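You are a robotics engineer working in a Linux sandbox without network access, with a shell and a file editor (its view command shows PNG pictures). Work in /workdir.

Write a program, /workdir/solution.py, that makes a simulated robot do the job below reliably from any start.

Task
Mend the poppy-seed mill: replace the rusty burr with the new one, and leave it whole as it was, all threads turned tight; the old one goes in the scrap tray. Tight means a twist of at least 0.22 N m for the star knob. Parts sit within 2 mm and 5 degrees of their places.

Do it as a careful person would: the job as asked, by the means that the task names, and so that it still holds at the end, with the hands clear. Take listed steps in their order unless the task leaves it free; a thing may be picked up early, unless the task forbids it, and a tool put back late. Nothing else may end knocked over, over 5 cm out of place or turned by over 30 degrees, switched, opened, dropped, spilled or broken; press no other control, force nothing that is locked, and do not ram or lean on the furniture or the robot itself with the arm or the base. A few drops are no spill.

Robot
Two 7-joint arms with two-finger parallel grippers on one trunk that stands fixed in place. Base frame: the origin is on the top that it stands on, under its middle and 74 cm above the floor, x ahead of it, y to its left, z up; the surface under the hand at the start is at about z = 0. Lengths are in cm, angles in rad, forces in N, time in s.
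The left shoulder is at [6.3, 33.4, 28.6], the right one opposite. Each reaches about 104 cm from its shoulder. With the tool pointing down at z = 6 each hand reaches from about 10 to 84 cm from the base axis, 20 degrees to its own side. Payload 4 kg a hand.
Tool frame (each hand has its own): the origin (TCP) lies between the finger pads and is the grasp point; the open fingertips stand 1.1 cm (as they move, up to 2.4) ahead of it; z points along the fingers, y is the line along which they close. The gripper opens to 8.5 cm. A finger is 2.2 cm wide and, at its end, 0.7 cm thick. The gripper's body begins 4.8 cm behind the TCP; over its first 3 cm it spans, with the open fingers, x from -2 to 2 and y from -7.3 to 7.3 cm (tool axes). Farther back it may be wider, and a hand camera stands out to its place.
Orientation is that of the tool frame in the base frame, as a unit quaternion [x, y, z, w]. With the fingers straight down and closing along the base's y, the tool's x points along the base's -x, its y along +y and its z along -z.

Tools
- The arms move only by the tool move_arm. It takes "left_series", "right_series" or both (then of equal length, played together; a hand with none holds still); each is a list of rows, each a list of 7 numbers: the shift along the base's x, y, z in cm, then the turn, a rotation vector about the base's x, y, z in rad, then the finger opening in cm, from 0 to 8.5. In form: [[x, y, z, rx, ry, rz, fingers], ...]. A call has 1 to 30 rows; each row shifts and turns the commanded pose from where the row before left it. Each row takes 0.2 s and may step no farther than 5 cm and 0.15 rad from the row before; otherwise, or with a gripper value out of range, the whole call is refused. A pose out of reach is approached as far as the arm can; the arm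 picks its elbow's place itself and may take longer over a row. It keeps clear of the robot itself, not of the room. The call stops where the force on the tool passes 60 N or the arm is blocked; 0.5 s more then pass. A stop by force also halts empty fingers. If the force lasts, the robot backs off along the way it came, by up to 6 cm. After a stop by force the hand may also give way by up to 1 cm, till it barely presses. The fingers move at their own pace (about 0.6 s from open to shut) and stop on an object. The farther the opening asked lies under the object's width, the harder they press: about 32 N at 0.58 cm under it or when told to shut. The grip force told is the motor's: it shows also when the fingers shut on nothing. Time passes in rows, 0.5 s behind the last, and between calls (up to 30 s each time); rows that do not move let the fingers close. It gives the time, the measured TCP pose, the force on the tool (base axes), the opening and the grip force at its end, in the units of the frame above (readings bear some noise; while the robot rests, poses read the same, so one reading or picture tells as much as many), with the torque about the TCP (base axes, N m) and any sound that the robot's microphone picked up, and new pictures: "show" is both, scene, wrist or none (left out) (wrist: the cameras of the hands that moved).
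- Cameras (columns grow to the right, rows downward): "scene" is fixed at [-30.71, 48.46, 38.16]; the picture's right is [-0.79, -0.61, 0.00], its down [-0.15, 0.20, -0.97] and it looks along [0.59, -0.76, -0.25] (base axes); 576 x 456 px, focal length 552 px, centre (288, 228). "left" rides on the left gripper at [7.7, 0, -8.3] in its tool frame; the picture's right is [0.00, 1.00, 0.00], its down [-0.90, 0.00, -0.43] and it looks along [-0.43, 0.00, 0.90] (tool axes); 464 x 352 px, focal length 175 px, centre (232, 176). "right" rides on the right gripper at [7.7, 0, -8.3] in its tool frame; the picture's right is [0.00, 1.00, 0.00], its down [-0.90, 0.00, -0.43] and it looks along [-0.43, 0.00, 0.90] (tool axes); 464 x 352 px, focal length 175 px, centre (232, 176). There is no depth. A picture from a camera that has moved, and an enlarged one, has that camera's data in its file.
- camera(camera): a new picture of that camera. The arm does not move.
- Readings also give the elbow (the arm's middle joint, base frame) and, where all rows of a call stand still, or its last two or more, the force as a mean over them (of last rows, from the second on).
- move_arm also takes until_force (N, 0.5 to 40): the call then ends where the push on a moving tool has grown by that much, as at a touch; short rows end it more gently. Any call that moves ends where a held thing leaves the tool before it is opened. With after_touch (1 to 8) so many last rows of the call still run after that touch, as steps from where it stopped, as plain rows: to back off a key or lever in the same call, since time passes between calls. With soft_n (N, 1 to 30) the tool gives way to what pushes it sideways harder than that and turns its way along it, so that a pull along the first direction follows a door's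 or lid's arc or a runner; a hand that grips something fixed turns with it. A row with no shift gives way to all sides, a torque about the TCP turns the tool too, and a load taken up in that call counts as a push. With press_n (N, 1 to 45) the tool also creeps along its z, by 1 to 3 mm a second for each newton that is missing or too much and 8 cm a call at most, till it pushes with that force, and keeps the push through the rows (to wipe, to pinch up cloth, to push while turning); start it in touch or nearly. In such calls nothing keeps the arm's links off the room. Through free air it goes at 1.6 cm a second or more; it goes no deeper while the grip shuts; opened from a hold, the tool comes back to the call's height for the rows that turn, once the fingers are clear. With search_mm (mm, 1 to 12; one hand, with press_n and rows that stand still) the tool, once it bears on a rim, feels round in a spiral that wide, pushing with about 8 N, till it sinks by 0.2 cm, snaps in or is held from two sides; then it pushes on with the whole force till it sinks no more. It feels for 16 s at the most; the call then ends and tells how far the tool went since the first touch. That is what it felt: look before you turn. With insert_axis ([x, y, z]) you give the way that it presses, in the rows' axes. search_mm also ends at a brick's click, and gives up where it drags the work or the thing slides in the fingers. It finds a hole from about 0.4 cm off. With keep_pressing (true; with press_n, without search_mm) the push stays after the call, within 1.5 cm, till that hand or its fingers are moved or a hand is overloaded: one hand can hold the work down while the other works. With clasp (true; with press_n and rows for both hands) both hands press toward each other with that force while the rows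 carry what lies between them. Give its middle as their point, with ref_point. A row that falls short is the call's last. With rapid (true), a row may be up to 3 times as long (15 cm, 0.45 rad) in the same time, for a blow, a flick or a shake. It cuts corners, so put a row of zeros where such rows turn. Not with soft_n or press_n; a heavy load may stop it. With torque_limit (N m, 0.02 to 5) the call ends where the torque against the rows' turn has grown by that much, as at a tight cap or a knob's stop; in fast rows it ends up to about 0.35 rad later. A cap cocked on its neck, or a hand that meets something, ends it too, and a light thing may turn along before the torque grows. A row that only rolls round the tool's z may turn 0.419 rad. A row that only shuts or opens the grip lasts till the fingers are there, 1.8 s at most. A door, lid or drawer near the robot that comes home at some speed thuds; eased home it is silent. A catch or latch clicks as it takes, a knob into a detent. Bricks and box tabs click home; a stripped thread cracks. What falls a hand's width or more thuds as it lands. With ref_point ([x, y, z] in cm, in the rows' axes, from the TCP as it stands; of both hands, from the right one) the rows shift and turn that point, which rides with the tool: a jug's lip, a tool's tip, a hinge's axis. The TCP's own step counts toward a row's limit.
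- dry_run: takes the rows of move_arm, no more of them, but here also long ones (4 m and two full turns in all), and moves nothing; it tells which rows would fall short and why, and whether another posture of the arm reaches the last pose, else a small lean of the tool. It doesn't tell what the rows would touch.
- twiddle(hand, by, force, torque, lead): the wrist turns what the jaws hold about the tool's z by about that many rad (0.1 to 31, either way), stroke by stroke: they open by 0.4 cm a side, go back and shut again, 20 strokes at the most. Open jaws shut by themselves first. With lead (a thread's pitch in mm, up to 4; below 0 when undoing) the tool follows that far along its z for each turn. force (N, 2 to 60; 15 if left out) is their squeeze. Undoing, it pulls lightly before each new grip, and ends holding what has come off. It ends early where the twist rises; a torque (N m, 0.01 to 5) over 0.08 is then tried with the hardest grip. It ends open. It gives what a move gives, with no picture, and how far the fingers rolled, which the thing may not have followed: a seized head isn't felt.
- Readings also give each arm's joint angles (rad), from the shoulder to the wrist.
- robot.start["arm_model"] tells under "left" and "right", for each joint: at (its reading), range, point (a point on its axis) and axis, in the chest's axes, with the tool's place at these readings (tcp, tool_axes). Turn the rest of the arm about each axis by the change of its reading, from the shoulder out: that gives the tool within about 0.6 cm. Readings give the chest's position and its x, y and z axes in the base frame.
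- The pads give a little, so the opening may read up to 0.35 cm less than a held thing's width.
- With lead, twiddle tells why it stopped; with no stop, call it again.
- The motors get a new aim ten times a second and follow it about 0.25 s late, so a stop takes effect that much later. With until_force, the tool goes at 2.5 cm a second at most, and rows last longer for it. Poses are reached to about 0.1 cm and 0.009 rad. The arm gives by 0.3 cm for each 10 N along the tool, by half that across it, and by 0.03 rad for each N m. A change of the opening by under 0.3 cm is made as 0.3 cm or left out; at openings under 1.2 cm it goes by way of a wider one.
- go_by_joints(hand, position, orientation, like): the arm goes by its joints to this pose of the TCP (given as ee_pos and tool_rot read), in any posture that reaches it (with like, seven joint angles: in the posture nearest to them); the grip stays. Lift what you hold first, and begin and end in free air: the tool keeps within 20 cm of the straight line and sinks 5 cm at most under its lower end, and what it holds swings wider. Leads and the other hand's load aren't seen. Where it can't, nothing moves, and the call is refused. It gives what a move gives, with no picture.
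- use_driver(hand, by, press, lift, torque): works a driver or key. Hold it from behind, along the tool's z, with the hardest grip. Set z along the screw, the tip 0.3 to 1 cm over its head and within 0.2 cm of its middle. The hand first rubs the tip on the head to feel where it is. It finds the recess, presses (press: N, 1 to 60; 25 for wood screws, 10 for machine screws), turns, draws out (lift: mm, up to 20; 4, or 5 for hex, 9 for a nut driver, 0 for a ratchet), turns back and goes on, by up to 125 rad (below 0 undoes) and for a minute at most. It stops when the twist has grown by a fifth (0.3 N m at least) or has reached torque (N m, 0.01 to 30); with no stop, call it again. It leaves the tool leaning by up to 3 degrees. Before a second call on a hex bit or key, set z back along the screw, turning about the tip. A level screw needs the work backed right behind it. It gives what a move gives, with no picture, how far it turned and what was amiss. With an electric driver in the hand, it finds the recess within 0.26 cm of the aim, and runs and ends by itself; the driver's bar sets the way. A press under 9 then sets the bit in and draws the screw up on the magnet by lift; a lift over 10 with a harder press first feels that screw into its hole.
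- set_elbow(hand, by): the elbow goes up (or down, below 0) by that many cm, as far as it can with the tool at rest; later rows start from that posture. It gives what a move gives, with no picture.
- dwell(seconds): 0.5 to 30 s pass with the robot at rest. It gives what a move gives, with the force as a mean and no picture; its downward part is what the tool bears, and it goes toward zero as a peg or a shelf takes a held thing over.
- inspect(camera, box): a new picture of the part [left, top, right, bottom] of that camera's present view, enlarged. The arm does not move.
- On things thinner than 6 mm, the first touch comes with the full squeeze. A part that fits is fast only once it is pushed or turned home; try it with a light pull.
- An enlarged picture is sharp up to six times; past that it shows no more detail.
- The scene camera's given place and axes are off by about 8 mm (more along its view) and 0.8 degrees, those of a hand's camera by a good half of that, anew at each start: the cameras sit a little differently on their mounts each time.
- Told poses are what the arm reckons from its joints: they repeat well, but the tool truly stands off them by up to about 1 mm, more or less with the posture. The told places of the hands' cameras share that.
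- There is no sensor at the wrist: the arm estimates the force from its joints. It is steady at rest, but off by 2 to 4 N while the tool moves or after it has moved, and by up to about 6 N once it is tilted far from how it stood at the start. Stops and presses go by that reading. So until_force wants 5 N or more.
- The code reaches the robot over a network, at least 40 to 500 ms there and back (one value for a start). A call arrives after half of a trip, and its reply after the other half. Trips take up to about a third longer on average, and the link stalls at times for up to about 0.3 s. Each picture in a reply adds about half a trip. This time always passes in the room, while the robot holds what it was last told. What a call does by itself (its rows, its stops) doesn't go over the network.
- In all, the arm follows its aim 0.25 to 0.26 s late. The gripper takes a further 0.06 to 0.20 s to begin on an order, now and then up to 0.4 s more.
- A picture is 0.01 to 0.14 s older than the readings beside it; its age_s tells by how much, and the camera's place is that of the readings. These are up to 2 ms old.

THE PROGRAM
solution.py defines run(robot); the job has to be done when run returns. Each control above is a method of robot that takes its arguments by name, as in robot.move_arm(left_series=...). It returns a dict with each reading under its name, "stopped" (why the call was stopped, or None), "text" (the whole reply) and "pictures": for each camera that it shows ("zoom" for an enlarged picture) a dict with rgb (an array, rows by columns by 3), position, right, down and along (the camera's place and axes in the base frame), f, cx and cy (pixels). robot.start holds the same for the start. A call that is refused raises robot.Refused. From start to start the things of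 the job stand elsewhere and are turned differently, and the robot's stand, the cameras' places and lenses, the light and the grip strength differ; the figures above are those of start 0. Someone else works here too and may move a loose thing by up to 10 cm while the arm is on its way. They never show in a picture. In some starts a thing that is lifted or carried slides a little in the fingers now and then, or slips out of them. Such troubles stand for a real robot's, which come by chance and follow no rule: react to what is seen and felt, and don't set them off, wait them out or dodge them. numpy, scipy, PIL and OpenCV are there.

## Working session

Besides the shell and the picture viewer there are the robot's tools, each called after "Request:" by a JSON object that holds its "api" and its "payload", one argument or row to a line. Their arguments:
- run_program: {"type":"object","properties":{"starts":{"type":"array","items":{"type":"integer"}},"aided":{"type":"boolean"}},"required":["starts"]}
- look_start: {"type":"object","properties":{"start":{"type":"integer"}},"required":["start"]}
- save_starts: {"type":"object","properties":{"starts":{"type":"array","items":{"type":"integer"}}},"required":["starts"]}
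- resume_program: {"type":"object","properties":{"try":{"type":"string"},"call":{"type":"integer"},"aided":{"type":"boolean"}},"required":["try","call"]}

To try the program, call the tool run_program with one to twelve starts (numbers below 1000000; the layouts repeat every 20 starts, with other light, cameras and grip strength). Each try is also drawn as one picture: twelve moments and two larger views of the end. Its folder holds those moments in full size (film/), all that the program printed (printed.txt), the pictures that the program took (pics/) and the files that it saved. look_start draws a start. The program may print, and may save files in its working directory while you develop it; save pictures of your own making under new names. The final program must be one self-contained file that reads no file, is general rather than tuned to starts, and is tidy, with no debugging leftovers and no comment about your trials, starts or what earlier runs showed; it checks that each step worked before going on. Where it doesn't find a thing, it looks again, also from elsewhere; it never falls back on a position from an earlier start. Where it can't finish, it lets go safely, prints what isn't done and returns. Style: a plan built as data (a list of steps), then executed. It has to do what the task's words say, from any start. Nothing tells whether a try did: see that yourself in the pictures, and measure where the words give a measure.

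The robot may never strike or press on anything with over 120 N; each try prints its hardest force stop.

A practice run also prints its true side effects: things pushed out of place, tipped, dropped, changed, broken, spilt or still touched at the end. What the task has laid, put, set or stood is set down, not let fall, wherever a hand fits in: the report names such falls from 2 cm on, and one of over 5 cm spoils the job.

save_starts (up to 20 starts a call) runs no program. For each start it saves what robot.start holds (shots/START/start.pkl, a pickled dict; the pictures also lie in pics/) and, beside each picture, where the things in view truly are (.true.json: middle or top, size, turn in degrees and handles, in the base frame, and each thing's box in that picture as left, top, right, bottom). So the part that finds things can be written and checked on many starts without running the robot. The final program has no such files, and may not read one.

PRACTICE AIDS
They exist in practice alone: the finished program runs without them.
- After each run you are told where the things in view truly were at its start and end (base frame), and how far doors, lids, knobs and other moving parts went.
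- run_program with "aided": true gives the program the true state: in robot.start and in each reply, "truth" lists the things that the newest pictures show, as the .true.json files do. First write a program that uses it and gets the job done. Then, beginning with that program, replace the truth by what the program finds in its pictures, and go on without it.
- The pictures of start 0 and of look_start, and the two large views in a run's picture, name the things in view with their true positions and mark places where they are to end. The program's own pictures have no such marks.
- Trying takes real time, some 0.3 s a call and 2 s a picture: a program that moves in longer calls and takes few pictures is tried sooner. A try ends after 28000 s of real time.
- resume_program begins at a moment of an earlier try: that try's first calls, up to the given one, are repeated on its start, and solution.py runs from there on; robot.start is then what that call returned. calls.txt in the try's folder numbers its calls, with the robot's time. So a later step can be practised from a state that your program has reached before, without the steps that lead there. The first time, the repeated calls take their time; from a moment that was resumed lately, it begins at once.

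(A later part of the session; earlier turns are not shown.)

```bash
cd /workdir; cat my/src/00_head* my/src/10_kin* my/src/20_room* my/src/40_shapes* my/src/41_models*
```

```text
"""Mends the poppy-seed mill: takes it apart, scraps the rusty burr, and builds it up with the new one."""
from collections import Counter
from contextlib import suppress
from dataclasses import dataclass, replace
from functools import cached_property
from itertools import product
from operator import attrgetter, itemgetter

import cv2
import numpy as np
from scipy import ndimage
from scipy.optimize import least_squares
from scipy.spatial.transform import Rotation


# ---------------------------------------------------------------- geometry of the robot
# A pose is [x, y, z, heading, lean]: the hand camera stands on the heading's side of the
# tool, and the fingers point down, leaning toward the heading.

UP = np.array([0.0, 0.0, 1.0])
LINK_RADIUS = 5.0
LEAST_ELBOW_BEND = 0.45  # a straighter arm doesn't follow its rows well
HAND_BALLS = np.array([  # tool x, y, z, radius
    [0, 0, -7, 3.2], [0, 5.2, -6, 2.2], [0, -5.2, -6, 2.2], [0, 0, -11, 4.3], [0, 0, -16, 4.8],
    [8.6, 0, -10, 3.0], [-4.6, 0, -12, 2.6], [5.2, 2.5, -18, 3.0], [5.2, -2.5, -18, 3.0]])
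MAST_RODS = [((0, 0, 0), (0, 0, 6), 5.0), ((5.5, 0, 10), (-8, 0, 10), 3.3), ((1, 0, 10), (-14, 0, 75), 2.5)]


def tool_axes(poses):
    """Rotation matrices (tool to base) of poses."""
    heading, lean = poses[..., 3], poses[..., 4, None]
    ahead = np.stack([np.cos(heading), np.sin(heading), 0 * heading], -1)
    x = ahead * np.cos(lean) + UP * np.sin(lean)
    z = ahead * np.sin(lean) - UP * np.cos(lean)
    return np.stack([x, np.cross(z, x), z], -1)


def pose_of(place, axes):
    x, y, z = axes.T
    return np.array([*place, np.arctan2(y[0], -y[1]), np.arctan2(x[2], -z[2])])


def pose_at(place, heading, lean=0.0, point=(0, 0, 0)):
    """The pose(s) that bring a point of the tool frame to a place."""
    pose = np.stack(np.broadcast_arrays(*np.asarray(place, float).T, heading, lean), -1).astype(float)
    pose[..., :3] -= tool_axes(pose) @ np.asarray(point, float)
    return pose


def raised(pose, by):
    return pose + by * np.array([0, 0, 1.0, 0, 0])


def at_height(pose, z):
    pose = np.array(pose)
    pose[..., 2] = z
    return pose


def wrap(angle, period=2 * np.pi):
    return (angle + period / 2) % period - period / 2


def pose_offsets(poses, start):
    offsets = poses - start
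    offsets[:, 3] = wrap(offsets[:, 3])
    return offsets


def unit(vector):
    return vector / np.linalg.norm(vector, axis=-1, keepdims=True)


def flat(heading):
    return np.array([np.cos(heading), np.sin(heading), 0.0])


def tip_ahead(width):
    """How far the fingertips stand ahead of the TCP at an opening."""
    return np.interp(width, (0, 3.4, 5.6, 8.5), (2.4, 2.2, 1.9, 1.1))


def finger_balls(width):
    return [(0, side * (width / 2 + out), z, radius)
            for side in (-1, 1) for out, z, radius in ((0.3, tip_ahead(width) - 1.0, 1.0), (1.3, -2.0, 1.6))]


def rod_balls(start, end, radius, count):
    """Balls (x, y, z, radius) strung between two points."""
    share = np.linspace(0, 1, count)[:, None]
    centres = np.asarray(start, float)[..., None, :] * (1 - share) + np.asarray(end, float)[..., None, :] * share
    return np.concatenate([centres, np.full(centres.shape[:-1] + (1,), radius)], -1)


class Chain:
    """Kinematics of one arm, for many postures at once."""

    def __init__(self, model, chest):
        self.zero = np.array(model["at"])
        self.low, self.high = np.array(model["range"]).T
        self.low[3] = max(self.low[3], LEAST_ELBOW_BEND)
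        self.points = np.array(model["point"]) + chest
        self.axes = unit(np.array(model["axis"]))
        self.tcp = np.array(model["tcp"]) + chest
        self.tool = np.array(model["tool_axes"]).T
        self.skew = np.cross(np.eye(3), self.axes[:, None, :])

    def forward(self, joints):
        """TCP, tool axes, joint points and joint axes."""
        turn = np.tile(np.eye(3), (len(joints), 1, 1))
        shift = np.zeros((len(joints), 3))
        points, axes = [], []
        for k, skew in enumerate(self.skew):
            points.append(turn @ self.points[k] + shift)
            axes.append(turn @ self.axes[k])
            angle = (joints[:, k] - self.zero[k])[:, None, None]
            turn = turn @ (np.eye(3) + np.sin(angle) * skew + (1 - np.cos(angle)) * (skew @ skew))
            shift = points[-1] - turn @ self.points[k]
        return turn @ self.tcp + shift, turn @ self.tool, np.stack(points, 1), np.stack(axes, 1)

    def step(self, joints, poses):
        """The least joint motion toward nearby poses, and how dexterous the arm is there."""
        goal = tool_axes(poses)
        for _ in range(2):
            tcp, tool, points, axes = self.forward(joints)
            error = np.concatenate([(poses[:, :3] - tcp) / 100, np.cross(tool, goal, axis=1).sum(2) / 2], 1)
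            columns = np.concatenate([np.cross(axes, tcp[:, None] - points) / 100, axes], 2)
            gram = columns.transpose(0, 2, 1) @ columns + 1e-5 * np.eye(6)
            joints = joints + np.clip(columns @ np.linalg.solve(gram, error[..., None]), -0.5, 0.5)[..., 0]
        return joints, np.sqrt(np.linalg.det(gram))

    def easy_postures(self, place):
        """Postures far from the joints' limits with the fingers straight down at a place, and their poses."""
        bearing = np.arctan2(*(place - self.points[0])[1::-1])
        joints = np.array([[swing - bearing, 0.5, -swing, 1.0, 0, 1.6, 0] for swing in (-0.9, 0, 0.9)])
        poses = pose_at(place, [pose_of(place, axes)[3] for axes in self.forward(joints)[1]])
        for _ in range(6):
            joints, _ = self.step(joints, poses)
        return joints, poses

    def balls(self, joints, tips):
        """Balls that cover the arm beyond its shoulder, the hand, and last the `tips` (balls of the tool frame)."""
        tcp, tool, points, _ = self.forward(joints)
        hand = np.array([*HAND_BALLS, *tips])
        centres = tcp[:, None] + hand[:, :3] @ tool.transpose(0, 2, 1)
        radii = np.broadcast_to(hand[:, 3:], centres.shape[:2] + (1,))
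        return np.concatenate([
            rod_balls(points[:, 2], points[:, 3], LINK_RADIUS, 4),
            rod_balls(points[:, 3], points[:, 5], LINK_RADIUS, 7),
            rod_balls(points[:, 5], points[:, 6], LINK_RADIUS, 4),
            np.concatenate([centres, radii], 2)], 1)


# ---------------------------------------------------------------- finding a way through the room

ROOM_CORNER = np.array([-40, -75, 0])
ROOM_SHAPE = (125, 150, 60)  # cells of 1 cm
CELLS = np.stack(np.indices(ROOM_SHAPE[:2]), -1) + ROOM_CORNER[:2]


def cell_of(place):
    return tuple(np.round(place - ROOM_CORNER)[:2].astype(int))


def want(amount, enough):
    """How badly an amount falls short: 0 where it is enough, 1 where there is none."""
    return np.maximum(1 - amount / enough, 0) ** 2


class Room:
    """Clearances from a height map, from balls of the robot, and from the things of the job."""

    def __init__(self, heights, balls):
        levels = np.arange(ROOM_SHAPE[2])
        taken = levels < heights[..., None]
        for x, y, z, radius in balls:
            across = ((CELLS - (x, y)) ** 2).sum(-1)
            near = across < radius ** 2
            taken[near] |= across[near][:, None] + (levels - z) ** 2 < radius ** 2
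        self.distance = ndimage.distance_transform_edt(~taken).astype(np.float32) - 0.5

    def gaps(self, balls, posts):
        """The gap round each ball; posts are upright cylinders (x, y, radius, top)."""
        index = np.moveaxis(balls[..., :3] - ROOM_CORNER, -1, 0)
        gaps = ndimage.map_coordinates(self.distance, index, order=1, mode="nearest")
        low = balls[..., 2] < max((top for *_, top in posts), default=0) + 10
        x, y, z, _ = balls[low].T
        for post_x, post_y, radius, top in posts:
            out = np.maximum(np.hypot(x - post_x, y - post_y) - radius, 0)
            gaps[low] = np.minimum(gaps[low], np.hypot(out, np.maximum(z - top, 0)))
        return gaps - balls[..., 3]


@dataclass
class Stop:
    """A place that a hand is to visit, with the choices that it has there."""

    poses: np.ndarray        # choice, step, pose; the first step is in free air
    tips: list               # balls of the fingers and of what they carry, in the tool frame
    posts: list              # to keep clear of on the way there
    work_posts: list = ()    # to keep clear of in the later steps
    extra_cost: np.ndarray = 0.0


@dataclass
class Route:
    cost: float
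    joints: np.ndarray       # at its end
    pose: np.ndarray
    fresh_start: tuple = ()  # the joints and pose that the arm goes to first, if any
    way: np.ndarray = None   # the poses that lead to the first stop


class Planner:
    """Rehearses the arm's motion through a list of stops and keeps the choices that go best."""

    BEAM = 8
    CRUISE_HEIGHTS = (0.0, 16.0, 27.0, 36.0)

    def __init__(self, chain, room):
        self.chain, self.room = chain, room

    def best(self, routes, stops):
        """The cheapest way for any of the routes to go on through the stops, or None."""
        for stop in stops:
            routes = self.extend(routes, stop)
            if not routes:
                return None
        return routes[0]

    def extend(self, routes, stop):
        extra_cost = np.broadcast_to(stop.extra_cost, len(stop.poses))
        options, ways, cost = [], [], []
        for route in routes:
            for choice, poses in enumerate(stop.poses):
                short = wrap(poses[0, 3] - route.pose[3])
                lowest = max(route.pose[2], poses[0, 2])
                for turn in (short, short - np.copysign(2 * np.pi, short)):
                    steps = poses + [0, 0, 0, route.pose[3] + turn - poses[0, 3], 0]
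                    for height in {max(lowest, height) for height in self.CRUISE_HEIGHTS}:
                        options.append((route, choice))
                        ways.append([route.pose, at_height(route.pose, height), at_height(steps[0], height), *steps])
                        cost.append(route.cost + extra_cost[choice] + 0.08 * abs(turn) + 0.04 * (height - lowest))
        ways, cost, joints = np.array(ways), np.array(cost), np.array([route.joints for route, _ in options])
        for leg in range(ways.shape[1] - 1):
            alive = np.isfinite(cost)
            if not alive.any():
                return []
            joints[alive], strain = self.rehearse(joints[alive], ways[alive, leg], ways[alive, leg + 1], stop, leg > 2)
            cost[alive] += strain
        kept = {}
        for k in np.argsort(cost)[:np.isfinite(cost).sum()]:
            route, choice = options[k]
            way = ways[k, 1:4] if route.way is None else route.way
            kept.setdefault((choice, round(joints[k, 6])),
                            replace(route, cost=cost[k], joints=joints[k], pose=ways[k, -1], way=way))
        return list(kept.values())[:self.BEAM]

    def rehearse(self, joints, start, end, stop, at_work):
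        """The postures after a straight leg, and its strain: infinite where it can't be done."""
        span = np.abs(end - start)
        count = int(np.ceil(max(np.linalg.norm(span[:, :3], axis=1).max() / 3.0, span[:, 3:].max() / 0.2)))
        joints, strain = joints.copy(), np.zeros(len(joints))
        first_margin, first_gap = self.slack(joints, stop, at_work)
        for share in np.linspace(0, 1, count + 1)[1:]:
            going = np.isfinite(strain) & span.any(1)
            if not going.any():
                break
            after, dexterity = self.chain.step(joints[going], (start + share * (end - start))[going])
            margin, gap = self.slack(after, stop, at_work)
            here = want(margin.min(1), 0.3) + want(gap, 5.0) + 3 * want(gap, 2.0) + want(dexterity, 0.04)
            barred = ((margin < np.minimum(0.04, first_margin[going] - 0.03)).any(1)
                      | (gap < np.minimum(0.5, first_gap[going] - 0.3))
                      | (dexterity < 0.006) | (np.abs(after - joints[going]).max(1) > 0.6))
            joints[going], strain[going] = after, np.where(barred, np.inf, np.maximum(strain[going], here))
        return joints, strain

    def slack(self, joints, stop, at_work):
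        """How far each joint is from its limit, and the least gap; the tips may come closer than the rest."""
        balls = self.chain.balls(joints, stop.tips)
        gaps = self.room.gaps(balls, stop.work_posts if at_work else stop.posts)
        body = slice(-len(stop.tips))
        gaps[:, body] = np.minimum(gaps[:, body], balls[:, body, 2] - balls[:, body, 3])
        gaps[:, body.stop:] += 1.0 if at_work else 0.0
        return np.minimum(joints - self.chain.low, self.chain.high - joints), gaps.min(1)

# ---------------------------------------------------------------- shapes of the things

@dataclass(frozen=True)
class Frame:
    """Where a thing is: the middle of its underside, and its axes as columns."""

    place: np.ndarray
    axes: np.ndarray

    @staticmethod
    def at(place, heading=0.0, tilt=0.0, spin=0.0):
        return Frame(np.asarray(place, float), Rotation.from_euler("ZYZ", [heading, tilt, spin]).as_matrix())

    @property
    def heading(self):
        return np.arctan2(self.axes[1, 0], self.axes[0, 0])

    @property
    def tilt(self):
        return np.arccos(np.clip(self.axes[2, 2], -1, 1))

    def outer(self, points):
        return np.asarray(points, float) @ self.axes.T + self.place

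    def inner(self, points):
        return (points - self.place) @ self.axes

    def times(self, other):
        return Frame(self.outer(other.place), self.axes @ other.axes)

    def inverse(self):
        return Frame(-self.place @ self.axes, self.axes.T)

    def moved(self, shift, turn=(0, 0, 0), about=(0, 0, 0)):
        """Shifted and turned along the base's axes, the turn being about a point of its own."""
        axes = Rotation.from_rotvec(turn).as_matrix() @ self.axes
        return Frame(self.place + shift + (self.axes - axes) @ about, axes)


def ring(radius, z, lobes=0.0):
    """A closed round edge; `lobes` is the depth of six notches in it."""
    angle = np.arange(62) * np.pi / 30
    radius = radius - lobes * np.sin(3 * angle) ** 2
    return np.column_stack([radius * np.cos(angle), radius * np.sin(angle), z + 0 * angle])


def line(start, end, count=16):
    return np.linspace(start, end, count + 2)


def square(half_x, half_y, z, corner):
    """The four straight edges of a rectangle with rounded corners."""
    return ([line((s * half_x, corner - half_y, z), (s * half_x, half_y - corner, z)) for s in (-1, 1)]
            + [line((corner - half_x, s * half_y, z), (half_x - corner, s * half_y, z)) for s in (-1, 1)])


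class Shape:
    """A solid of turned sections (colour, outline in radius and z) and blocks (colour, low, high corner),
    with the edges that show in a picture. Those of its `handle` are sought only when it is looked for alone,
    those of its `underside` only from below."""

    CELL = 0.04

    def __init__(self, sections=(), blocks=(), edges=(), handle=(), underside=(), period=0.0):
        self.blocks = [(colour, np.array(low), np.array(high)) for colour, low, high in blocks]
        self.period = period
        self.edges, self.handle, self.underside = edges, handle, underside
        self.walls = np.array([[*a, *b] for _, outline in sections for a, b in zip(outline, outline[1:])
                               if abs(a[1] - b[1]) > 0.7]).reshape(-1, 4)
        self.filled = np.zeros((500, 200), np.uint8)
        for _, outline in sections:
            cv2.fillPoly(self.filled, [np.round(np.array(outline) / self.CELL).astype(np.int32)], 1)
        self.filled = cv2.erode(self.filled, np.ones((3, 3), np.uint8))
        self.filled[0] = 0
        self.skin, self.colours = self.paint(sections)
        self.middle = (self.skin.min(0) + self.skin.max(0)) / 2
        self.reach = np.linalg.norm(self.skin - self.middle, axis=1).max()

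    def paint(self, sections, count=900):
        """Points strewn evenly over the surface, and their colours."""
        random = np.random.default_rng(0)
        faces = []
        for colour, outline in sections:
            for a, b in zip(np.array(outline), np.array(outline[1:])):
                radius, z = (a + random.random((count, 1)) * (b - a)).T
                angle = random.random(count) * 2 * np.pi
                points = np.column_stack([radius * np.cos(angle), radius * np.sin(angle), z])
                faces.append((np.pi * (a[0] + b[0]) * np.linalg.norm(b - a), colour, points))
        for colour, low, high in self.blocks:
            for axis in range(3):
                points = low + random.random((count, 3)) * (high - low)
                points[:, axis] = random.choice([low[axis], high[axis]], count)
                faces.append((2 * np.prod(np.delete(high - low, axis)), colour, points))
        total = sum(area for area, _, _ in faces)
        faces = [(colour, points[:int(count * area / total) + 1]) for area, colour, points in faces]
        return np.concatenate([p for _, p in faces]), np.concatenate([[c] * len(p) for c, p in faces])

    def contains(self, points):
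        row = np.clip(points[..., 2] / self.CELL + 0.5, 0, self.filled.shape[0] - 1).astype(int)
        column = np.minimum(np.hypot(points[..., 0], points[..., 1]) / self.CELL + 0.5, self.filled.shape[1] - 1)
        inside = self.filled[row, column.astype(int)] > 0
        for _, low, high in self.blocks:
            inside |= ((points > low + self.CELL) & (points < high - self.CELL)).all(-1)
        return inside

    def hides(self, points, eye):
        """Which points it hides from an eye; all in its own frame."""
        way = unit(eye - points)
        ahead = ((self.middle - points) * way).sum(1)
        miss = ((self.middle - points) ** 2).sum(1) - ahead ** 2
        near = (miss < self.reach ** 2) & (ahead > -self.reach)
        half = np.sqrt(self.reach ** 2 - miss[near])
        last = np.minimum(ahead[near] + half, np.linalg.norm(eye - points[near], axis=1))
        steps = np.linspace(np.maximum(ahead[near] - half, 0.1), last, int(self.reach * 14), axis=1)
        hidden = np.zeros(len(points), bool)
        hidden[near] = self.contains(points[near, None] + steps[..., None] * way[near, None]).any(1)
        return hidden

    def contour(self, eye, alone):
        """Points on its edges and on the outlines of its round walls as an eye sees them, and the steps between."""
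        edges = [*self.edges, *self.handle * alone, *self.underside * bool(eye[2] < 0)]
        for r0, z0, r1, z1 in self.walls:
            cosine = (r0 + (r1 - r0) * (eye[2] - z0) / (z1 - z0)) / (np.hypot(*eye[:2]) + 1e-6)
            for side in (-1, 1) if abs(cosine) < 0.9 else ():
                out = flat(np.arctan2(eye[1], eye[0]) + side * np.arccos(cosine))
                edges.append(line(r0 * out + z0 * UP, r1 * out + z1 * UP, 5))
        return (np.concatenate([edge[1:-1] for edge in edges]),
                np.concatenate([(edge[2:] - edge[:-2]) / 2 for edge in edges]))


def burr_shape(socket, cone, top):
    return Shape(
        sections=[(socket, [(0.45, 0.7), (0.45, 0.5), (0.94, 0.5), (0.94, 0), (1.0, 0.7)]),
                  (cone, [(1.0, 0.6), (0.94, 0), (2.8, 0), (2.8, 1.1), (1.3, 2.7), (0.45, 2.7), (0.45, 0.6)]),
                  (top, [(0.45, 2.6), (1.3, 2.6), (1.2, 2.8), (0.45, 2.8)])],
        edges=[ring(1.2, 2.8), ring(0.44, 2.8), ring(2.79, 1.1), ring(2.79, 0)],
        underside=[ring(0.94, 0), ring(0.44, 0.5)])


NEW_SHAPE, OLD_SHAPE = burr_shape("steel", "mirror", "grey"), burr_shape("rust", "rust", "rust")
MILL_SHAPE = Shape(
    sections=[("red", [(0, 2.0), (5.7, 2.0), (5.6, 2.7), (3.6, 3.1), (3.6, 4.7), (0, 4.7)]),
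              ("mirror", [(0, 4.6), (5.0, 4.6), (5.79, 5.97), (5.46, 5.97), (4.9, 4.93), (0, 4.93)]),
              ("red", [(0, 4.9), (2.0, 4.9), (2.0, 7.2), (0, 7.2)]),
              ("mirror", [(0, 7.2), (0.4, 7.2), (0.4, 17.7), (0.3, 17.8), (0, 17.8)])],
    blocks=[("wood", (-7.4, -7.4, 0.4), (7.4, 7.4, 1.7))],
    edges=[ring(5.79, 5.97), ring(5.46, 5.97), ring(4.9, 4.93), ring(2.0, 7.2), ring(0.3, 17.8),
           *square(7.47, 7.47, 1.7, 0.8)],
    period=np.pi / 2)
HOPPER_SHAPE = Shape(
    sections=[("red", [(2.9, 0), (3.58, 0), (3.58, 2.0), (2.3, 2.2), (1.8, 2.2), (2.9, 0)]),
              ("mirror", [(1.9, 2.2), (2.3, 2.2), (4.3, 5.15), (3.97, 5.15), (1.9, 2.2)]),
              ("red", [(0.45, 1.8), (1.0, 1.8), (1.0, 7.55), (0.45, 7.55)])],
    blocks=[("red", (0.9, -0.64, 5.5), (9.3, 0.64, 5.9)), ("wood", (7.6, -0.9, 5.9), (9.4, 0.9, 9.6))],
    edges=[ring(4.3, 5.15), ring(3.97, 5.15), ring(1.0, 7.5), ring(0.47, 7.52), ring(3.58, 0.2)],
    handle=[line((1.5, y, 5.85), (7, y, 5.85), 30) for y in (-0.66, 0.66)],
    underside=[ring(3.55, 0), ring(3.1, 0), ring(0.45, 1.8),
               *(line((4, y, 5.5), (9.2, y, 5.5), 30) for y in (-0.66, 0.66))],
    period=2 * np.pi)
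COLLAR_SHAPE = Shape(
    sections=[("brass", [(0.45, 0), (1.3, 0), (1.3, 1.2), (0.45, 1.2)])],
    edges=[ring(1.3, 1.11), ring(0.45, 1.15), ring(1.3, 0.08), ring(0.45, 0.05)])
KNOB_SHAPE = Shape(
    sections=[("black", [(0.4, 0), (1.0, 0), (1.0, 1.0), (1.55, 1.1), (1.65, 1.3), (1.65, 1.7), (1.65, 2.2),
                         (1.35, 2.5), (0, 2.5)])],
    edges=[ring(1.0, 0.05)],
    underside=[ring(0.4, 0)],
    handle=[ring(1.5, 2.5, 0.2), ring(1.79, 2.18, 0.23), ring(1.79, 1.3, 0.23)],
    period=np.pi / 3)
TRAY_SHAPE = Shape(
    blocks=[("grey", (-5.3, -4.6, 0), (5.3, 4.6, 0.4)),
            *(("grey", (x - 0.1, -4.0, 0), (x + 0.1, 4.0, 2.1)) for x in (-5.4, 5.4)),
            *(("grey", (-4.8, y - 0.1, 0), (4.8, y + 0.1, 2.1)) for y in (-4.65, 4.65))],
    edges=square(5.57, 4.82, 2.2, 1.1),
    period=np.pi)


def hand_shape(width):
    """The parts of a gripper that its camera sees, in the tool frame."""
    blocks = [("grey", (-2.4, -4.5, -7), (2.4, 4.5, -4.6))]
    for half, thick, back, short in ((1.25, 1.0, -1.8, -0.1), (1.5, 2.2, -3, 1.6), (2.2, 5.0, -6, 3.6)):
        front = tip_ahead(width) - short
        blocks += [("grey", (-half, width / 2 - 0.1, back), (half, width / 2 + thick, front)),
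                   ("grey", (-half, -width / 2 - thick, back), (half, 0.1 - width / 2, front))]
    return Shape(blocks=blocks)


@dataclass(frozen=True, eq=False)
class Thing:
    name: str
    shape: Shape
    bulk: tuple          # balls (x, y, z, radius) that cover it
    patch: tuple         # what it looks like from afar: colour, height, radius
    rests: tuple = ()    # how it may lie when it has toppled: tilt and spin, in degrees

    def balls(self, frame):
        return [(*frame.outer(ball[:3]), ball[3]) for ball in self.bulk]


@dataclass(frozen=True, eq=False)
class Part(Thing):
    seat: float = 0.0    # the height of its underside on the mill
    mouth: float = 0.0   # how far up in it the bore begins
    waist: tuple = ()    # where it is taken: height, width, and how far the fingertips reach below that
    belt: tuple = ()     # where it is taken when toppled: height, width, and the least angle of the fingers to its axis
    lean: float = 0.0    # of the hand, so that the spindle passes in front of the gripper's body
    keyed: float = 0.0   # where its heading on the mill matters: the least turn after which it looks the same


SPINDLE_TOP = 17.8
THREAD_PITCH = 1.25  # mm
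TOOTH = np.pi / 9    # the turn from one tooth of a burr to the next; three make one side of its hexagon
BURR_LEAN = np.radians(41)
TRAY_FLOOR, BOARD_TOP, DISH_FLOOR = 0.4, 1.7, 4.9
BURR = dict(bulk=[(0, 0, 0.8, 2.6)], seat=7.2, waist=(0.55, 5.6, 0.85), belt=(0.55, 5.6, 0), lean=BURR_LEAN,
            keyed=TOOTH, rests=[(133, 0), (180, 0), (90, 0)])
MILL = Thing("mill", MILL_SHAPE, patch=("wood", 1.7, 8.5),
             bulk=[(0, 0, -5.8, 7.5), *((x, y, -1.3, 3.0) for x in (-4.8, 4.8) for y in (-4.8, 4.8)),
                   (0, 0, 0.2, 5.8), (0, 0, 5.2, 2.0), (0, 0, 17.3, 0.5)])
TRAY = Thing("scrap tray", TRAY_SHAPE, patch=("grey", 1.0, 5.0),
             bulk=[(x, y, 1.6, 0.6) for wall in TRAY_SHAPE.edges for x, y, _ in wall[1::5]])
KNOB = Part("star knob", KNOB_SHAPE, [(0, 0, 1.0, 1.8)], ("black", 1.8, 1.6), seat=17.0, waist=(1.75, 3.4, 1.05),
            belt=(1.75, 3.4, 0), rests=[(tilt, spin) for tilt in (55, 90, 180) for spin in (0, 30)])
COLLAR = Part("brass collar", COLLAR_SHAPE, [(0, 0, 0.5, 1.3)], ("brass", 0.9, 1.3), seat=15.8,
              waist=(0.6, 2.6, 0.45), belt=(0.6, 2.6, 0), rests=[(90, 0)])
HOPPER = Part("hopper", HOPPER_SHAPE, [(0, 0, 3.0, 4.3), (5.5, 0, 5.2, 1.3), (8.5, 0, 8.0, 1.6)], ("red", 3.5, 4.3),
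              seat=8.2, mouth=1.8, waist=(6.6, 1.9, 1.5), belt=(1.0, 7.1, 1.2), keyed=2 * np.pi,
              rests=[(43, 0), (82, -65), (82, 65), (144, -105), (144, 105)])
OLD_BURR = Part("rusty burr", OLD_SHAPE, patch=("rust", 1.6, 2.6), **BURR)
NEW_BURR = Part("new burr", NEW_SHAPE, patch=("grey", 2.2, 2.0), **BURR)
```

```bash
cd /workdir; cat my/src/42_arm* my/src/50_view* my/src/52_fit* my/src/54_bench*
```

```text
# ---------------------------------------------------------------- driving an arm

class Trouble(Exception):
    """A step didn't go as it should."""


def tool_frame(pose):
    return Frame(pose[:3], tool_axes(pose))


class Arm:
    """One arm: its latest readings, the pose that it was last told, and its motions."""

    MAX_ROWS = 30
    OPEN = 8.5

    def __init__(self, robot, name):
        self.robot, self.name = robot, name
        self.chain = Chain(robot.start["arm_model"][name], np.array(robot.start["chest position"]))
        self.shoulder = self.chain.points[0] * (1, 1, 0)
        self.side = np.sign(self.shoulder[1])
        self.opening = self.OPEN
        self.note(robot.start)
        self.aim = self.tool

    def note(self, reply):
        self.joints = np.array(reply[f"{self.name}_joint angles"])
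        self.tool = Frame(np.array(reply[f"{self.name}_ee_pos"]),
                          Rotation.from_quat(reply[f"{self.name}_tool_rot"]).as_matrix())
        self.width = reply[f"{self.name}_gripper_width"]
        self.squeeze = reply[f"{self.name}_finger_force"]
        self.stopped = reply["stopped"]

    @property
    def pose(self):
        return pose_of(self.aim.place, self.aim.axes)

    @property
    def holds(self):
        return self.opening == 0 and self.width > 0.8 and self.squeeze > 5

    def follow(self, way, pace=3.0, turn_pace=0.13, **options):
        """Goes through poses whose headings run on from the present one; tells whether it got there."""
        poses = [self.pose]
        for goal in way:
            start = poses[-1]
            count = max(np.linalg.norm(goal[:3] - start[:3]) / pace, np.linalg.norm(goal[3:] - start[3:]) / turn_pace)
            if count > 0.01 or len(way) == 1:
                poses.extend(np.linspace(start, goal, max(1, int(np.ceil(count - 1e-6))) + 1)[1:])
        return all(self.play(np.array(poses[first:first + self.MAX_ROWS]), **options)
                   for first in range(1, len(poses), self.MAX_ROWS))

    def play(self, poses, **options):
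        """Makes one call with a row for each pose. Raises Trouble where the load is lost."""
        held = self.holds
        places = np.vstack([self.aim.place, poses[:, :3]])
        axes = np.concatenate([self.aim.axes[None], tool_axes(poses)])
        turns = Rotation.from_matrix(axes[1:] @ axes[:-1].transpose(0, 2, 1)).as_rotvec()
        rows = np.column_stack([np.diff(places, axis=0), turns, np.full(len(poses), self.opening)])
        self.note(self.robot.move_arm(**{f"{self.name}_series": rows.tolist()}, **options))
        if not self.stopped and "press_n" not in options and np.linalg.norm(self.tool.place - places[-1]) > 1.0:
            self.stopped = "it fell short"
        self.aim = self.tool if self.stopped or "press_n" in options else Frame(places[-1], axes[-1])
        if held and (not self.holds or "left the tool" in (self.stopped or "")):
            raise Trouble("it slipped out of the fingers")
        return not self.stopped

    def move_to(self, pose, **options):
        heading = self.pose[3]
        return self.follow([np.array([*pose[:3], heading + wrap(pose[3] - heading), pose[4]])], **options)

    def rise(self, by, **options):
        return self.follow([raised(self.pose, by)], **options)

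    def settle_at(self, pose, point=(0, 0, 0)):
        """Goes to a nearby pose in free air, and corrects what the readings show to be left at a point of the tool."""
        arrived = self.move_to(pose, pace=1.0)
        for _ in range(3):
            if not arrived or np.linalg.norm((self.tool.outer(point) - self.aim.outer(point)) * (1, 1, 0.5)) < 0.05:
                break
            turn = Rotation.from_matrix(self.tool.axes @ self.aim.axes.T).as_rotvec()
            self.aim = self.aim.moved(0.6 * (self.tool.place - self.aim.place), 0.6 * turn)
            arrived = self.move_to(pose)
        return arrived

    def set_fingers(self, opening):
        self.opening = opening
        self.note(self.robot.move_arm(**{f"{self.name}_series": [[0, 0, 0, 0, 0, 0, opening]]}))

    def twiddle(self, **options):
        self.note(self.robot.twiddle(hand=self.name, **options))
        self.aim = self.tool
        self.opening = 0.0 if self.squeeze > 5 else self.width

    def go_by_joints(self, joints, pose):
        orientation = Rotation.from_matrix(tool_axes(pose)).as_quat()
        self.note(self.robot.go_by_joints(hand=self.name, position=pose[:3].tolist(), orientation=orientation.tolist(),
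                                          like=joints.tolist()))
        self.aim = self.tool

    def dwell(self, seconds):
        self.note(self.robot.dwell(seconds=seconds))

# ---------------------------------------------------------------- pictures

FAINT_EDGE = 0.035  # change of colour for each pixel, as a share of the brightness

COLOURS = {  # ranges of greenness, warmth and lightness, as logarithms of ratios to the table's colour
    "table": ((-0.05, 0.07), (-0.1, 0.1), (-1.1, 0.7)),
    "wood": ((-0.16, 0.04), (0.14, 0.55), (-1.6, 0.7)),
    "brass": ((-0.03, 1.0), (0.22, 2.0), (-2.5, 1.0)),
    "red": ((-1.5, -0.2), (0.1, 1.5), (-3.0, 0.5)),
    "rust": ((-0.55, -0.11), (0.2, 0.8), (-3.0, 0.5)),
    "grey": ((-0.25, -0.06), (-0.16, 0.14), (-1.3, 1.5)),
    "steel": ((-0.3, -0.04), (-0.2, 0.2), (-4.0, 1.5)),
    "black": ((-0.3, 0.0), (-0.2, 0.2), (-4.0, -0.35))}


class View:
    """A picture, and its camera in the base frame."""

    def __init__(self, picture, mount, table_colour, blockers):
        self.smooth = cv2.GaussianBlur(picture["rgb"].astype(np.float32), (0, 0), 0.8)
        self.table_colour = table_colour
        self.told = Frame(np.array(picture["position"]), np.array([picture[k] for k in ("right", "down", "along")]).T)
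        self.focal, self.centre = picture["f"], np.array([picture["cx"], picture["cy"]]) - 0.5
        self.size = np.array(self.smooth.shape[1::-1])
        self.blockers = blockers
        self.remount(mount)

    def remount(self, mount):
        """Corrects the camera's told place by a shift and a turn along its own axes."""
        self.camera = self.told.times(Frame(mount[:3], Rotation.from_rotvec(mount[3:]).as_matrix()))

    def pixels(self, points):
        seen = self.camera.inner(points)
        return self.centre + self.focal * seen[..., :2] / np.maximum(seen[..., 2:], 0.1)

    def scale(self, points):
        """Pixels for each cm at these points."""
        return self.focal / np.maximum(self.camera.inner(points)[..., 2], 0.1)

    def covers(self, pixels, margin=3):
        return ((pixels > margin) & (pixels < self.size - 1 - margin)).all(-1)

    def shows(self, points, solids=()):
        """Which points lie in the picture with nothing known in front of them."""
        shown = self.covers(self.pixels(points))
        for shape, frame in (*solids, *self.blockers):
            shown[shown] = ~shape.hides(frame.inner(points[shown]), frame.inner(self.camera.place))
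        return shown

    def contour(self, solids):
        """The edges of solids that should show: points, their normals in the picture, and their shares of the length."""
        points, steps = [], []
        for shape, frame in solids:
            own_points, own_steps = shape.contour(frame.inner(self.camera.place), alone=len(solids) == 1)
            points.append(frame.outer(own_points))
            steps.append(own_steps @ frame.axes.T)
        points, steps = np.concatenate(points), np.concatenate(steps)
        shown = self.shows(points, solids)
        along = self.pixels(points[shown] + 0.01 * steps[shown]) - self.pixels(points[shown]) + 1e-9
        lengths = np.linalg.norm(along, axis=1)
        return points[shown], unit(along[:, ::-1] * (1, -1)), lengths / lengths.sum()

    @staticmethod
    def sample(image, pixels):
        """Values of an image at a two-dimensional array of pixels."""
        return cv2.remap(image, pixels.astype(np.float32), None, cv2.INTER_LINEAR, borderMode=cv2.BORDER_REPLICATE)

    @cached_property
    def colours(self):
        """For each colour's name, how well each pixel has it (0 to 1)."""
        red, green, blue = np.log((self.smooth + 3) / (self.table_colour + 3)).transpose(2, 0, 1)
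        tones = green - (red + blue) / 2, (red - blue) / 2, (red + green + blue) / 3
        return {name: np.prod([np.clip(0.5 + np.minimum(tone - low, high - tone) / soft, 0, 1)
                               for tone, (low, high), soft in zip(tones, ranges, (0.04, 0.06, 0.3))], 0, np.float32)
                for name, ranges in COLOURS.items()}

    def colour_at(self, name, points):
        """How well a two-dimensional array of points shows a colour; 0 outside the picture."""
        pixels = self.pixels(points)
        return self.sample(self.colours[name], pixels) * self.covers(pixels, 0)

    @cached_property
    def grain(self):
        """The direction of edges (cosine and sine of twice its angle), fading where they are faint."""
        light = self.smooth.mean(2, keepdims=True) + 25
        across, down = (cv2.Scharr(self.smooth, -1, *order, scale=1 / 32) / light for order in ((1, 0), (0, 1)))
        xx, yy, xy = (across ** 2).sum(2), (down ** 2).sum(2), (across * down).sum(2)
        strongest = cv2.dilate(xx + yy, np.ones((5, 5))) + FAINT_EDGE ** 2
        return np.dstack([xx - yy, 2 * xy]) / strongest[..., None]

    def edges_near(self, pixels, normals, spread):
        """How far along its normal the best edge lies from each pixel, and how clear it is (0 to 1)."""
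        steps = np.arange(-(count := int(5 * spread) + 6), count + 1) / 2
        profile = self.sample(self.smooth, pixels[:, None] + steps[:, None] * normals[:, None])
        slope = np.linalg.norm(ndimage.gaussian_filter1d(profile, 1.2, axis=1, order=1), axis=2) * 2
        clear = slope / (profile.mean(2) + 25)
        peak = (slope[:, 1:-1] > slope[:, :-2]) & (slope[:, 1:-1] >= slope[:, 2:])
        best = (peak * np.sqrt(clear[:, 1:-1]) * np.exp(-0.5 * (steps[1:-1] / spread) ** 2)).argmax(1) + 1
        rows = np.arange(len(pixels))
        before, at, after = (slope[rows, best + k] for k in (-1, 0, 1))
        offsets = steps[best] + np.clip((after - before) / (4 * at - 2 * before - 2 * after + 1e-6), -1, 1) / 2
        return offsets, peak[rows, best - 1] * clear[rows, best] ** 2 / (clear[rows, best] ** 2 + FAINT_EDGE ** 2)

# ---------------------------------------------------------------- fitting shapes to pictures
# A body is a list of (shape, frame) that stand together, the frames being relative to the body's.

ONLY_MIRRORS = 0.25  # the colour score of a body that shows no colour of its own


class Hidden(Trouble):
    """Too little of a thing shows in a picture."""


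def placed(body, frame):
    return [(shape, frame.times(own)) for shape, own in body]


class Match:
    """The edges found in a view near where a body's edges should show."""

    WORTH = 25  # how many independent measurements they count as

    def __init__(self, view, body, frame, spread):
        points, self.normals, self.shares = view.contour(placed(body, frame))
        if len(points) < 20:
            raise Hidden("too little of it shows")
        self.view, self.points = view, frame.inner(points)
        pixels, scale = view.pixels(points), view.scale(points)
        spread = max(spread * np.median(scale), 1.2)
        self.offsets, self.clear = view.edges_near(pixels, self.normals, spread)
        self.found = pixels + self.offsets[:, None] * self.normals
        self.noise = np.hypot(0.4, 0.025 * scale)
        self.outlier = np.maximum(0.6 * spread, self.noise)

    def misfits(self, frame):
        gaps = ((self.view.pixels(frame.outer(self.points)) - self.found) * self.normals).sum(1)
        return np.arctan(gaps / self.outlier) * self.outlier / self.noise * np.sqrt(self.clear * self.WORTH * self.shares)

    @property
    def quality(self):
        return self.shares @ (self.clear * np.exp(-0.5 * (self.offsets / (2 * self.noise)) ** 2))


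def refine(view, body, start, leeway, expected=None, spread=0.3):
    """The frame near `start` at which the body's edges fit best, and how well (0 to 1).

    `leeway` tells how far it may plausibly be from the expected frame: along and about the base's axes.
    """
    expected, leeway, about = expected or start, np.maximum(leeway, 1e-5), body[0][0].middle * UP
    change = np.concatenate([start.outer(about) - expected.outer(about),
                             Rotation.from_matrix(start.axes @ expected.axes.T).as_rotvec()]) / leeway

    def frame_of(change):
        return expected.moved(*np.split(change * leeway, 2), about)

    for share in (1, 0.6, 0.4, 0.3, 0.3):
        try:
            match = Match(view, body, frame_of(change), spread * share)
        except Hidden:
            return start, 0.0
        change = least_squares(lambda c: np.concatenate([match.misfits(frame_of(c)), c]), change, max_nfev=8).x
    return frame_of(change), match.quality


def colour_score(view, body, frame, shifts):
    """The share of the body's surface that shows its own colour, for each shift of its frame."""
    solids = placed(body, frame)
    points = np.concatenate([own.outer(shape.skin) for shape, own in solids])
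    names = np.concatenate([shape.colours for shape, _ in solids])
    every = np.flatnonzero(names != "mirror")[::2 * len(solids)]
    shown = every[view.shows(points[every], solids)]
    if len(shown) == 0:
        return np.full(len(shifts), ONLY_MIRRORS)
    return sum(view.colour_at(name, points[shown][names[shown] == name] + shifts[:, None]).sum(1)
               for name in set(names[shown])) / len(shown)


def edge_score(view, body, frame, shifts, blur):
    """How well the body's edges run along the picture's, for each shift of its frame."""
    points, normals, shares = view.contour(placed(body, frame))
    if len(points) < 20:
        return np.zeros(len(shifts))
    grain = cv2.GaussianBlur(view.grain, (0, 0), max(blur * np.median(view.scale(points)), 0.5))
    twice = np.column_stack([normals[:, 0] ** 2 - normals[:, 1] ** 2, 2 * normals[:, 0] * normals[:, 1]])
    pixels = view.pixels(points + shifts[:, None])
    return ((view.sample(grain, pixels) * twice).sum(2) * view.covers(pixels)) @ shares


def recognise(view, body, guesses, shifts, leeway):
    """The best fit that grows from any of the guessed frames with any of the shifts, and its merit (0 to 1)."""
    scores = np.array([edge_score(view, body, guess, shifts, 0.06) + 0.3 * colour_score(view, body, guess, shifts)
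                       for guess in guesses])
    fits = []
    for _ in range(3 + len(guesses) // 30):
        guess, shift = np.unravel_index(scores.argmax(), scores.shape)
        scores[guess, np.linalg.norm(shifts - shifts[shift], axis=1) < 0.3] = -1
        frame, quality = refine(view, body, guesses[guess].moved(shifts[shift]), leeway, spread=0.15)
        fits.append((frame, quality * min(1.0, 0.3 + 1.4 * colour_score(view, body, frame, np.zeros((1, 3)))[0])))
    return max(fits, key=itemgetter(1))


def turned_to_teeth(view, frame):
    """A burr's frame, turned so that its x axis points to a tooth as the ripple of its rim shows them."""
    angles = np.radians(np.arange(360))
    outward = np.array([flat(angle) for angle in angles])
    rim = frame.outer(2.79 * outward + 1.1 * UP)
    steps = view.pixels(rim + outward @ frame.axes.T) - view.pixels(rim)
    offsets, clear = view.edges_near(view.pixels(rim), unit(steps), 3)
    ripple = offsets / np.linalg.norm(steps, axis=1)
    ripple = np.clip(ripple - ndimage.median_filter(ripple, 41, mode="wrap"), -0.04, 0.04) * clear * view.shows(rim)
    phase = np.angle(ripple @ np.exp(2j * np.pi * angles / TOOTH))
    return frame.times(Frame.at((0, 0, 0), phase / (2 * np.pi) * TOOTH))


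def standing_out(view, body, frame):
    """How plainly a body lies in sight (0 to 1): unhidden, and with bare table or known things round its outline."""
    points, eye = np.concatenate([own.outer(shape.skin) for shape, own in placed(body, frame)]), view.camera.place
    shadow = eye + (points - eye) * eye[2] / np.maximum(eye[2] - points[:, 2:], 1.0)
    outward = np.array([flat(angle) for angle in np.arange(48) * np.pi / 24])
    band = (shadow.mean(0) + outward * (((shadow - shadow.mean(0)) @ outward.T).max(0)[:, None] + 0.5)) * (1, 1, 0)
    hidden = view.covers(view.pixels(band)) & ~view.shows(band)
    bare = np.where(hidden, 0.6, view.colour_at("table", band[None])[0]).mean()
    return min(1.0, 1.5 * bare) * min(1.0, 1.5 * view.shows(points[::4]).mean())


def likely_places(view, thing, near=None):
    """Places where a patch of a thing's colour lies with table around it, the likeliest first."""
    colour, height, radius = thing.patch
    step = min(radius / 4, 0.5)
    cells = np.stack(np.meshgrid(np.arange(-10, 80, step), np.arange(-70, 70, step), [height], indexing="ij"), -1)[:, :, 0]
    apart = np.linalg.norm(level_shifts(1.7 * radius + 2, step), axis=1)
    apart = apart.reshape(int(np.sqrt(len(apart))), -1)

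    def share(name, area):
        return cv2.filter2D(view.colour_at(name, cells).astype(np.float32), -1, area / area.sum(),
                            borderType=cv2.BORDER_CONSTANT)

    around = (apart > 1.4 * radius + 1) & (apart < 1.7 * radius + 2)
    scores = (share(colour, apart < radius) - 0.7 * share(colour, around)) * (0.15 + share("table", around))
    if near is not None:
        scores *= 1 + np.exp(-(np.linalg.norm(cells[..., :2] - near.place[:2], axis=-1) / 15) ** 2)
    peaks = np.argwhere((scores == ndimage.maximum_filter(scores, int(3 * radius / step))) & (scores > 0.05))
    return [cells[i, j] * (1, 1, 0) for i, j in sorted(peaks, key=lambda peak: -scores[tuple(peak)])]


def level_shifts(reach, step):
    across = np.arange(-round(reach / step), round(reach / step) + 1) * step
    return np.stack(np.meshgrid(across, across, [0.0]), -1).reshape(-1, 3)


def calibrate(views, body, frames):
    """The mount of a hand's camera that makes several views of one upright body agree."""
    leeway = np.array([0.5] * 3 + [0.01] * 3 + [1.0, 1.0, 0.1] + [0.05] * (3 * len(views)))
    start = Frame.at(np.mean([frame.place for frame in frames], 0) * (1, 1, 0), frames[0].heading)

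    def frames_of(change):
        change = change * leeway
        for view in views:
            view.remount(change[:6])
        return [start.moved(sway + (*change[6:8], 0), UP * change[8]) for sway in change[9:].reshape(-1, 3)]

    def misfits(change):
        return np.concatenate([match.misfits(frame) for match, frame in zip(matches, frames_of(change))] + [change])

    change = np.zeros(len(leeway))
    for spread in (0.1, 0.1, 0.06):
        matches = [Match(view, body, frame, spread) for view, frame in zip(views, frames)]
        for match in matches:
            match.outlier = match.outlier * (1 if change.any() else 10)
        change = least_squares(misfits, change, max_nfev=10).x
        frames = frames_of(change)
    return change[:6] * leeway[:6], min(Match(view, body, frame, 0.06).quality for view, frame in zip(views, frames))


# ---------------------------------------------------------------- what is known of the table

TALLEST = 27       # what hasn't been seen yet is taken to stand this high
TOPPLED = 0.35     # a part that leans by more than this doesn't stand
ORIGIN = Frame.at((0, 0, 0))


class Bench:
    """Where the things of the job are, and how high anything else may stand."""

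    def __init__(self):
        self.places = {part: (MILL, Frame.at(part.seat * UP)) for part in (OLD_BURR, HOPPER, COLLAR, KNOB)}
        self.last_seen = {}
        self.first_headings = {}  # for each seat on the mill, how the part first seen there was turned
        self.tops = np.full(ROOM_SHAPE[:2], TALLEST)

    def carrier(self, thing):
        """The mill or the arm that a thing rides on, if any."""
        return self.places.get(thing, (None,))[0]

    def knows(self, thing):
        return thing in self.places and (self.carrier(thing) is not MILL or MILL in self.places)

    def frame_of(self, carrier):
        return ORIGIN if carrier is None else self.frame(MILL) if carrier is MILL else carrier.tool

    def own_frame(self, thing):
        """Where a thing is on its carrier."""
        return self.places[thing][1]

    def frame(self, thing):
        return self.frame_of(self.carrier(thing)).times(self.own_frame(thing))

    def put(self, thing, frame, carrier=None):
        if carrier is None:
            self.tops[np.linalg.norm(CELLS - frame.place[:2], axis=-1) < 1.3 * thing.patch[2] + 2.5] = 0
            if frame.tilt < TOPPLED:
                frame = Frame.at((*frame.place[:2], self.floor(frame.place) * isinstance(thing, Part)), frame.heading)
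        self.places[thing] = carrier, self.frame_of(carrier).inverse().times(frame)

    def lose(self, thing):
        if self.knows(thing):
            self.last_seen[thing] = self.frame(thing)
        self.places.pop(thing, None)

    def whereabouts(self, thing):
        """Where a thing is or was last, if it has ever been seen."""
        return self.frame(thing) if self.knows(thing) else self.last_seen.get(thing)

    def with_riders(self, thing):
        return [thing, *(part for part in self.places if self.carrier(part) is thing)]

    def body(self, thing):
        return [(thing.shape, ORIGIN), *((part.shape, self.own_frame(part)) for part in self.with_riders(thing)[1:])]

    def others(self, but):
        return [thing for thing in self.places if thing not in but and self.knows(thing)]

    def solids(self, but):
        return [(thing.shape, self.frame(thing)) for thing in self.others(but)]

    def posts(self, but=()):
        """Upright cylinders round all that isn't in a hand."""
        return [(x, y, radius, z + radius) for thing in self.others(but) if self.carrier(thing) in (None, MILL)
                for x, y, z, radius in thing.balls(self.frame(thing))]

    def floor(self, place):
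        """The height at which a loose part lies at a place."""
        for thing, half_x, half_y, height in ((TRAY, 5.5, 4.75, TRAY_FLOOR), (MILL, 7.5, 7.5, BOARD_TOP)):
            if self.knows(thing) and (np.abs(self.frame(thing).inner(place)[:2]) < (half_x, half_y)).all():
                return DISH_FLOOR if thing is MILL and np.hypot(*self.frame(MILL).inner(place)[:2]) < 5.5 else height
        return 0.0

    def stands_free(self, part):
        frame = self.frame(part)
        return self.carrier(part) is None and frame.tilt < TOPPLED and self.floor(frame.place) == 0

    def in_tray(self, part):
        return self.carrier(part) is None and self.floor(self.frame(part).outer(part.shape.middle)) == TRAY_FLOOR

    def carve(self, view):
        """Nothing stands as high as a point through which the bare table shows."""
        bare = cv2.erode(view.colours["table"], np.ones((3, 3)))
        for level in range(TALLEST):
            pixels = view.pixels(np.dstack([CELLS, np.full(ROOM_SHAPE[:2], level)]))
            free = (view.sample(bare, pixels) > 0.6) & view.covers(pixels)
            self.tops[free] = np.minimum(self.tops[free], level)

    def table(self):
        """The cells of the table: the least rectangle round the bare part."""
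        labels, count = ndimage.label(ndimage.binary_opening(self.tops == 0, iterations=2))
        if count == 0:
            return np.ones(ROOM_SHAPE[:2], bool)
        bare = np.argwhere(labels == np.bincount(labels[labels > 0]).argmax())
        corners = cv2.boxPoints(cv2.minAreaRect(bare[:, ::-1].astype(np.float32)))
        return cv2.fillConvexPoly(np.zeros(ROOM_SHAPE[:2], np.uint8), np.round(corners).astype(np.int32), 1) > 0

    def heights(self):
        return self.tops * self.table()

    def free_spots(self, part, awkwardness, count=5):
        """Places near the mill where a part can stand with room round it, and how unhandy each is."""
        room = ndimage.distance_transform_edt(self.tops == 0)
        for thing in self.others([part]):
            spare = 4.0 if thing in (NEW_BURR, TRAY) else 0.0
            for x, y, _, radius in thing.balls(self.frame(thing)):
                room = np.minimum(room, np.linalg.norm(CELLS - (x, y), axis=-1) - radius - spare)
        cost = (awkwardness + 0.03 * np.linalg.norm(CELLS - self.frame(MILL).place[:2], axis=-1)
                + 0.2 * np.maximum(1.3 * part.patch[2] + 4 - room, 0)
                + 0.1 * np.maximum(14 - ndimage.distance_transform_edt(self.table()), 0))
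        cost[room < part.patch[2] + 1.5] = np.inf
        spots, costs = [], []
        while len(spots) < count and np.isfinite(cost.min()):
            spots.append(np.append(CELLS.reshape(-1, 2)[cost.argmin()], 0.0))
            costs.append(cost.min())
            cost[np.linalg.norm(CELLS - spots[-1][:2], axis=-1) < 8] = np.inf
        if not spots:
            raise Trouble(f"there is no room for the {part.name}")
        return np.array(spots), np.array(costs) - costs[0]
```

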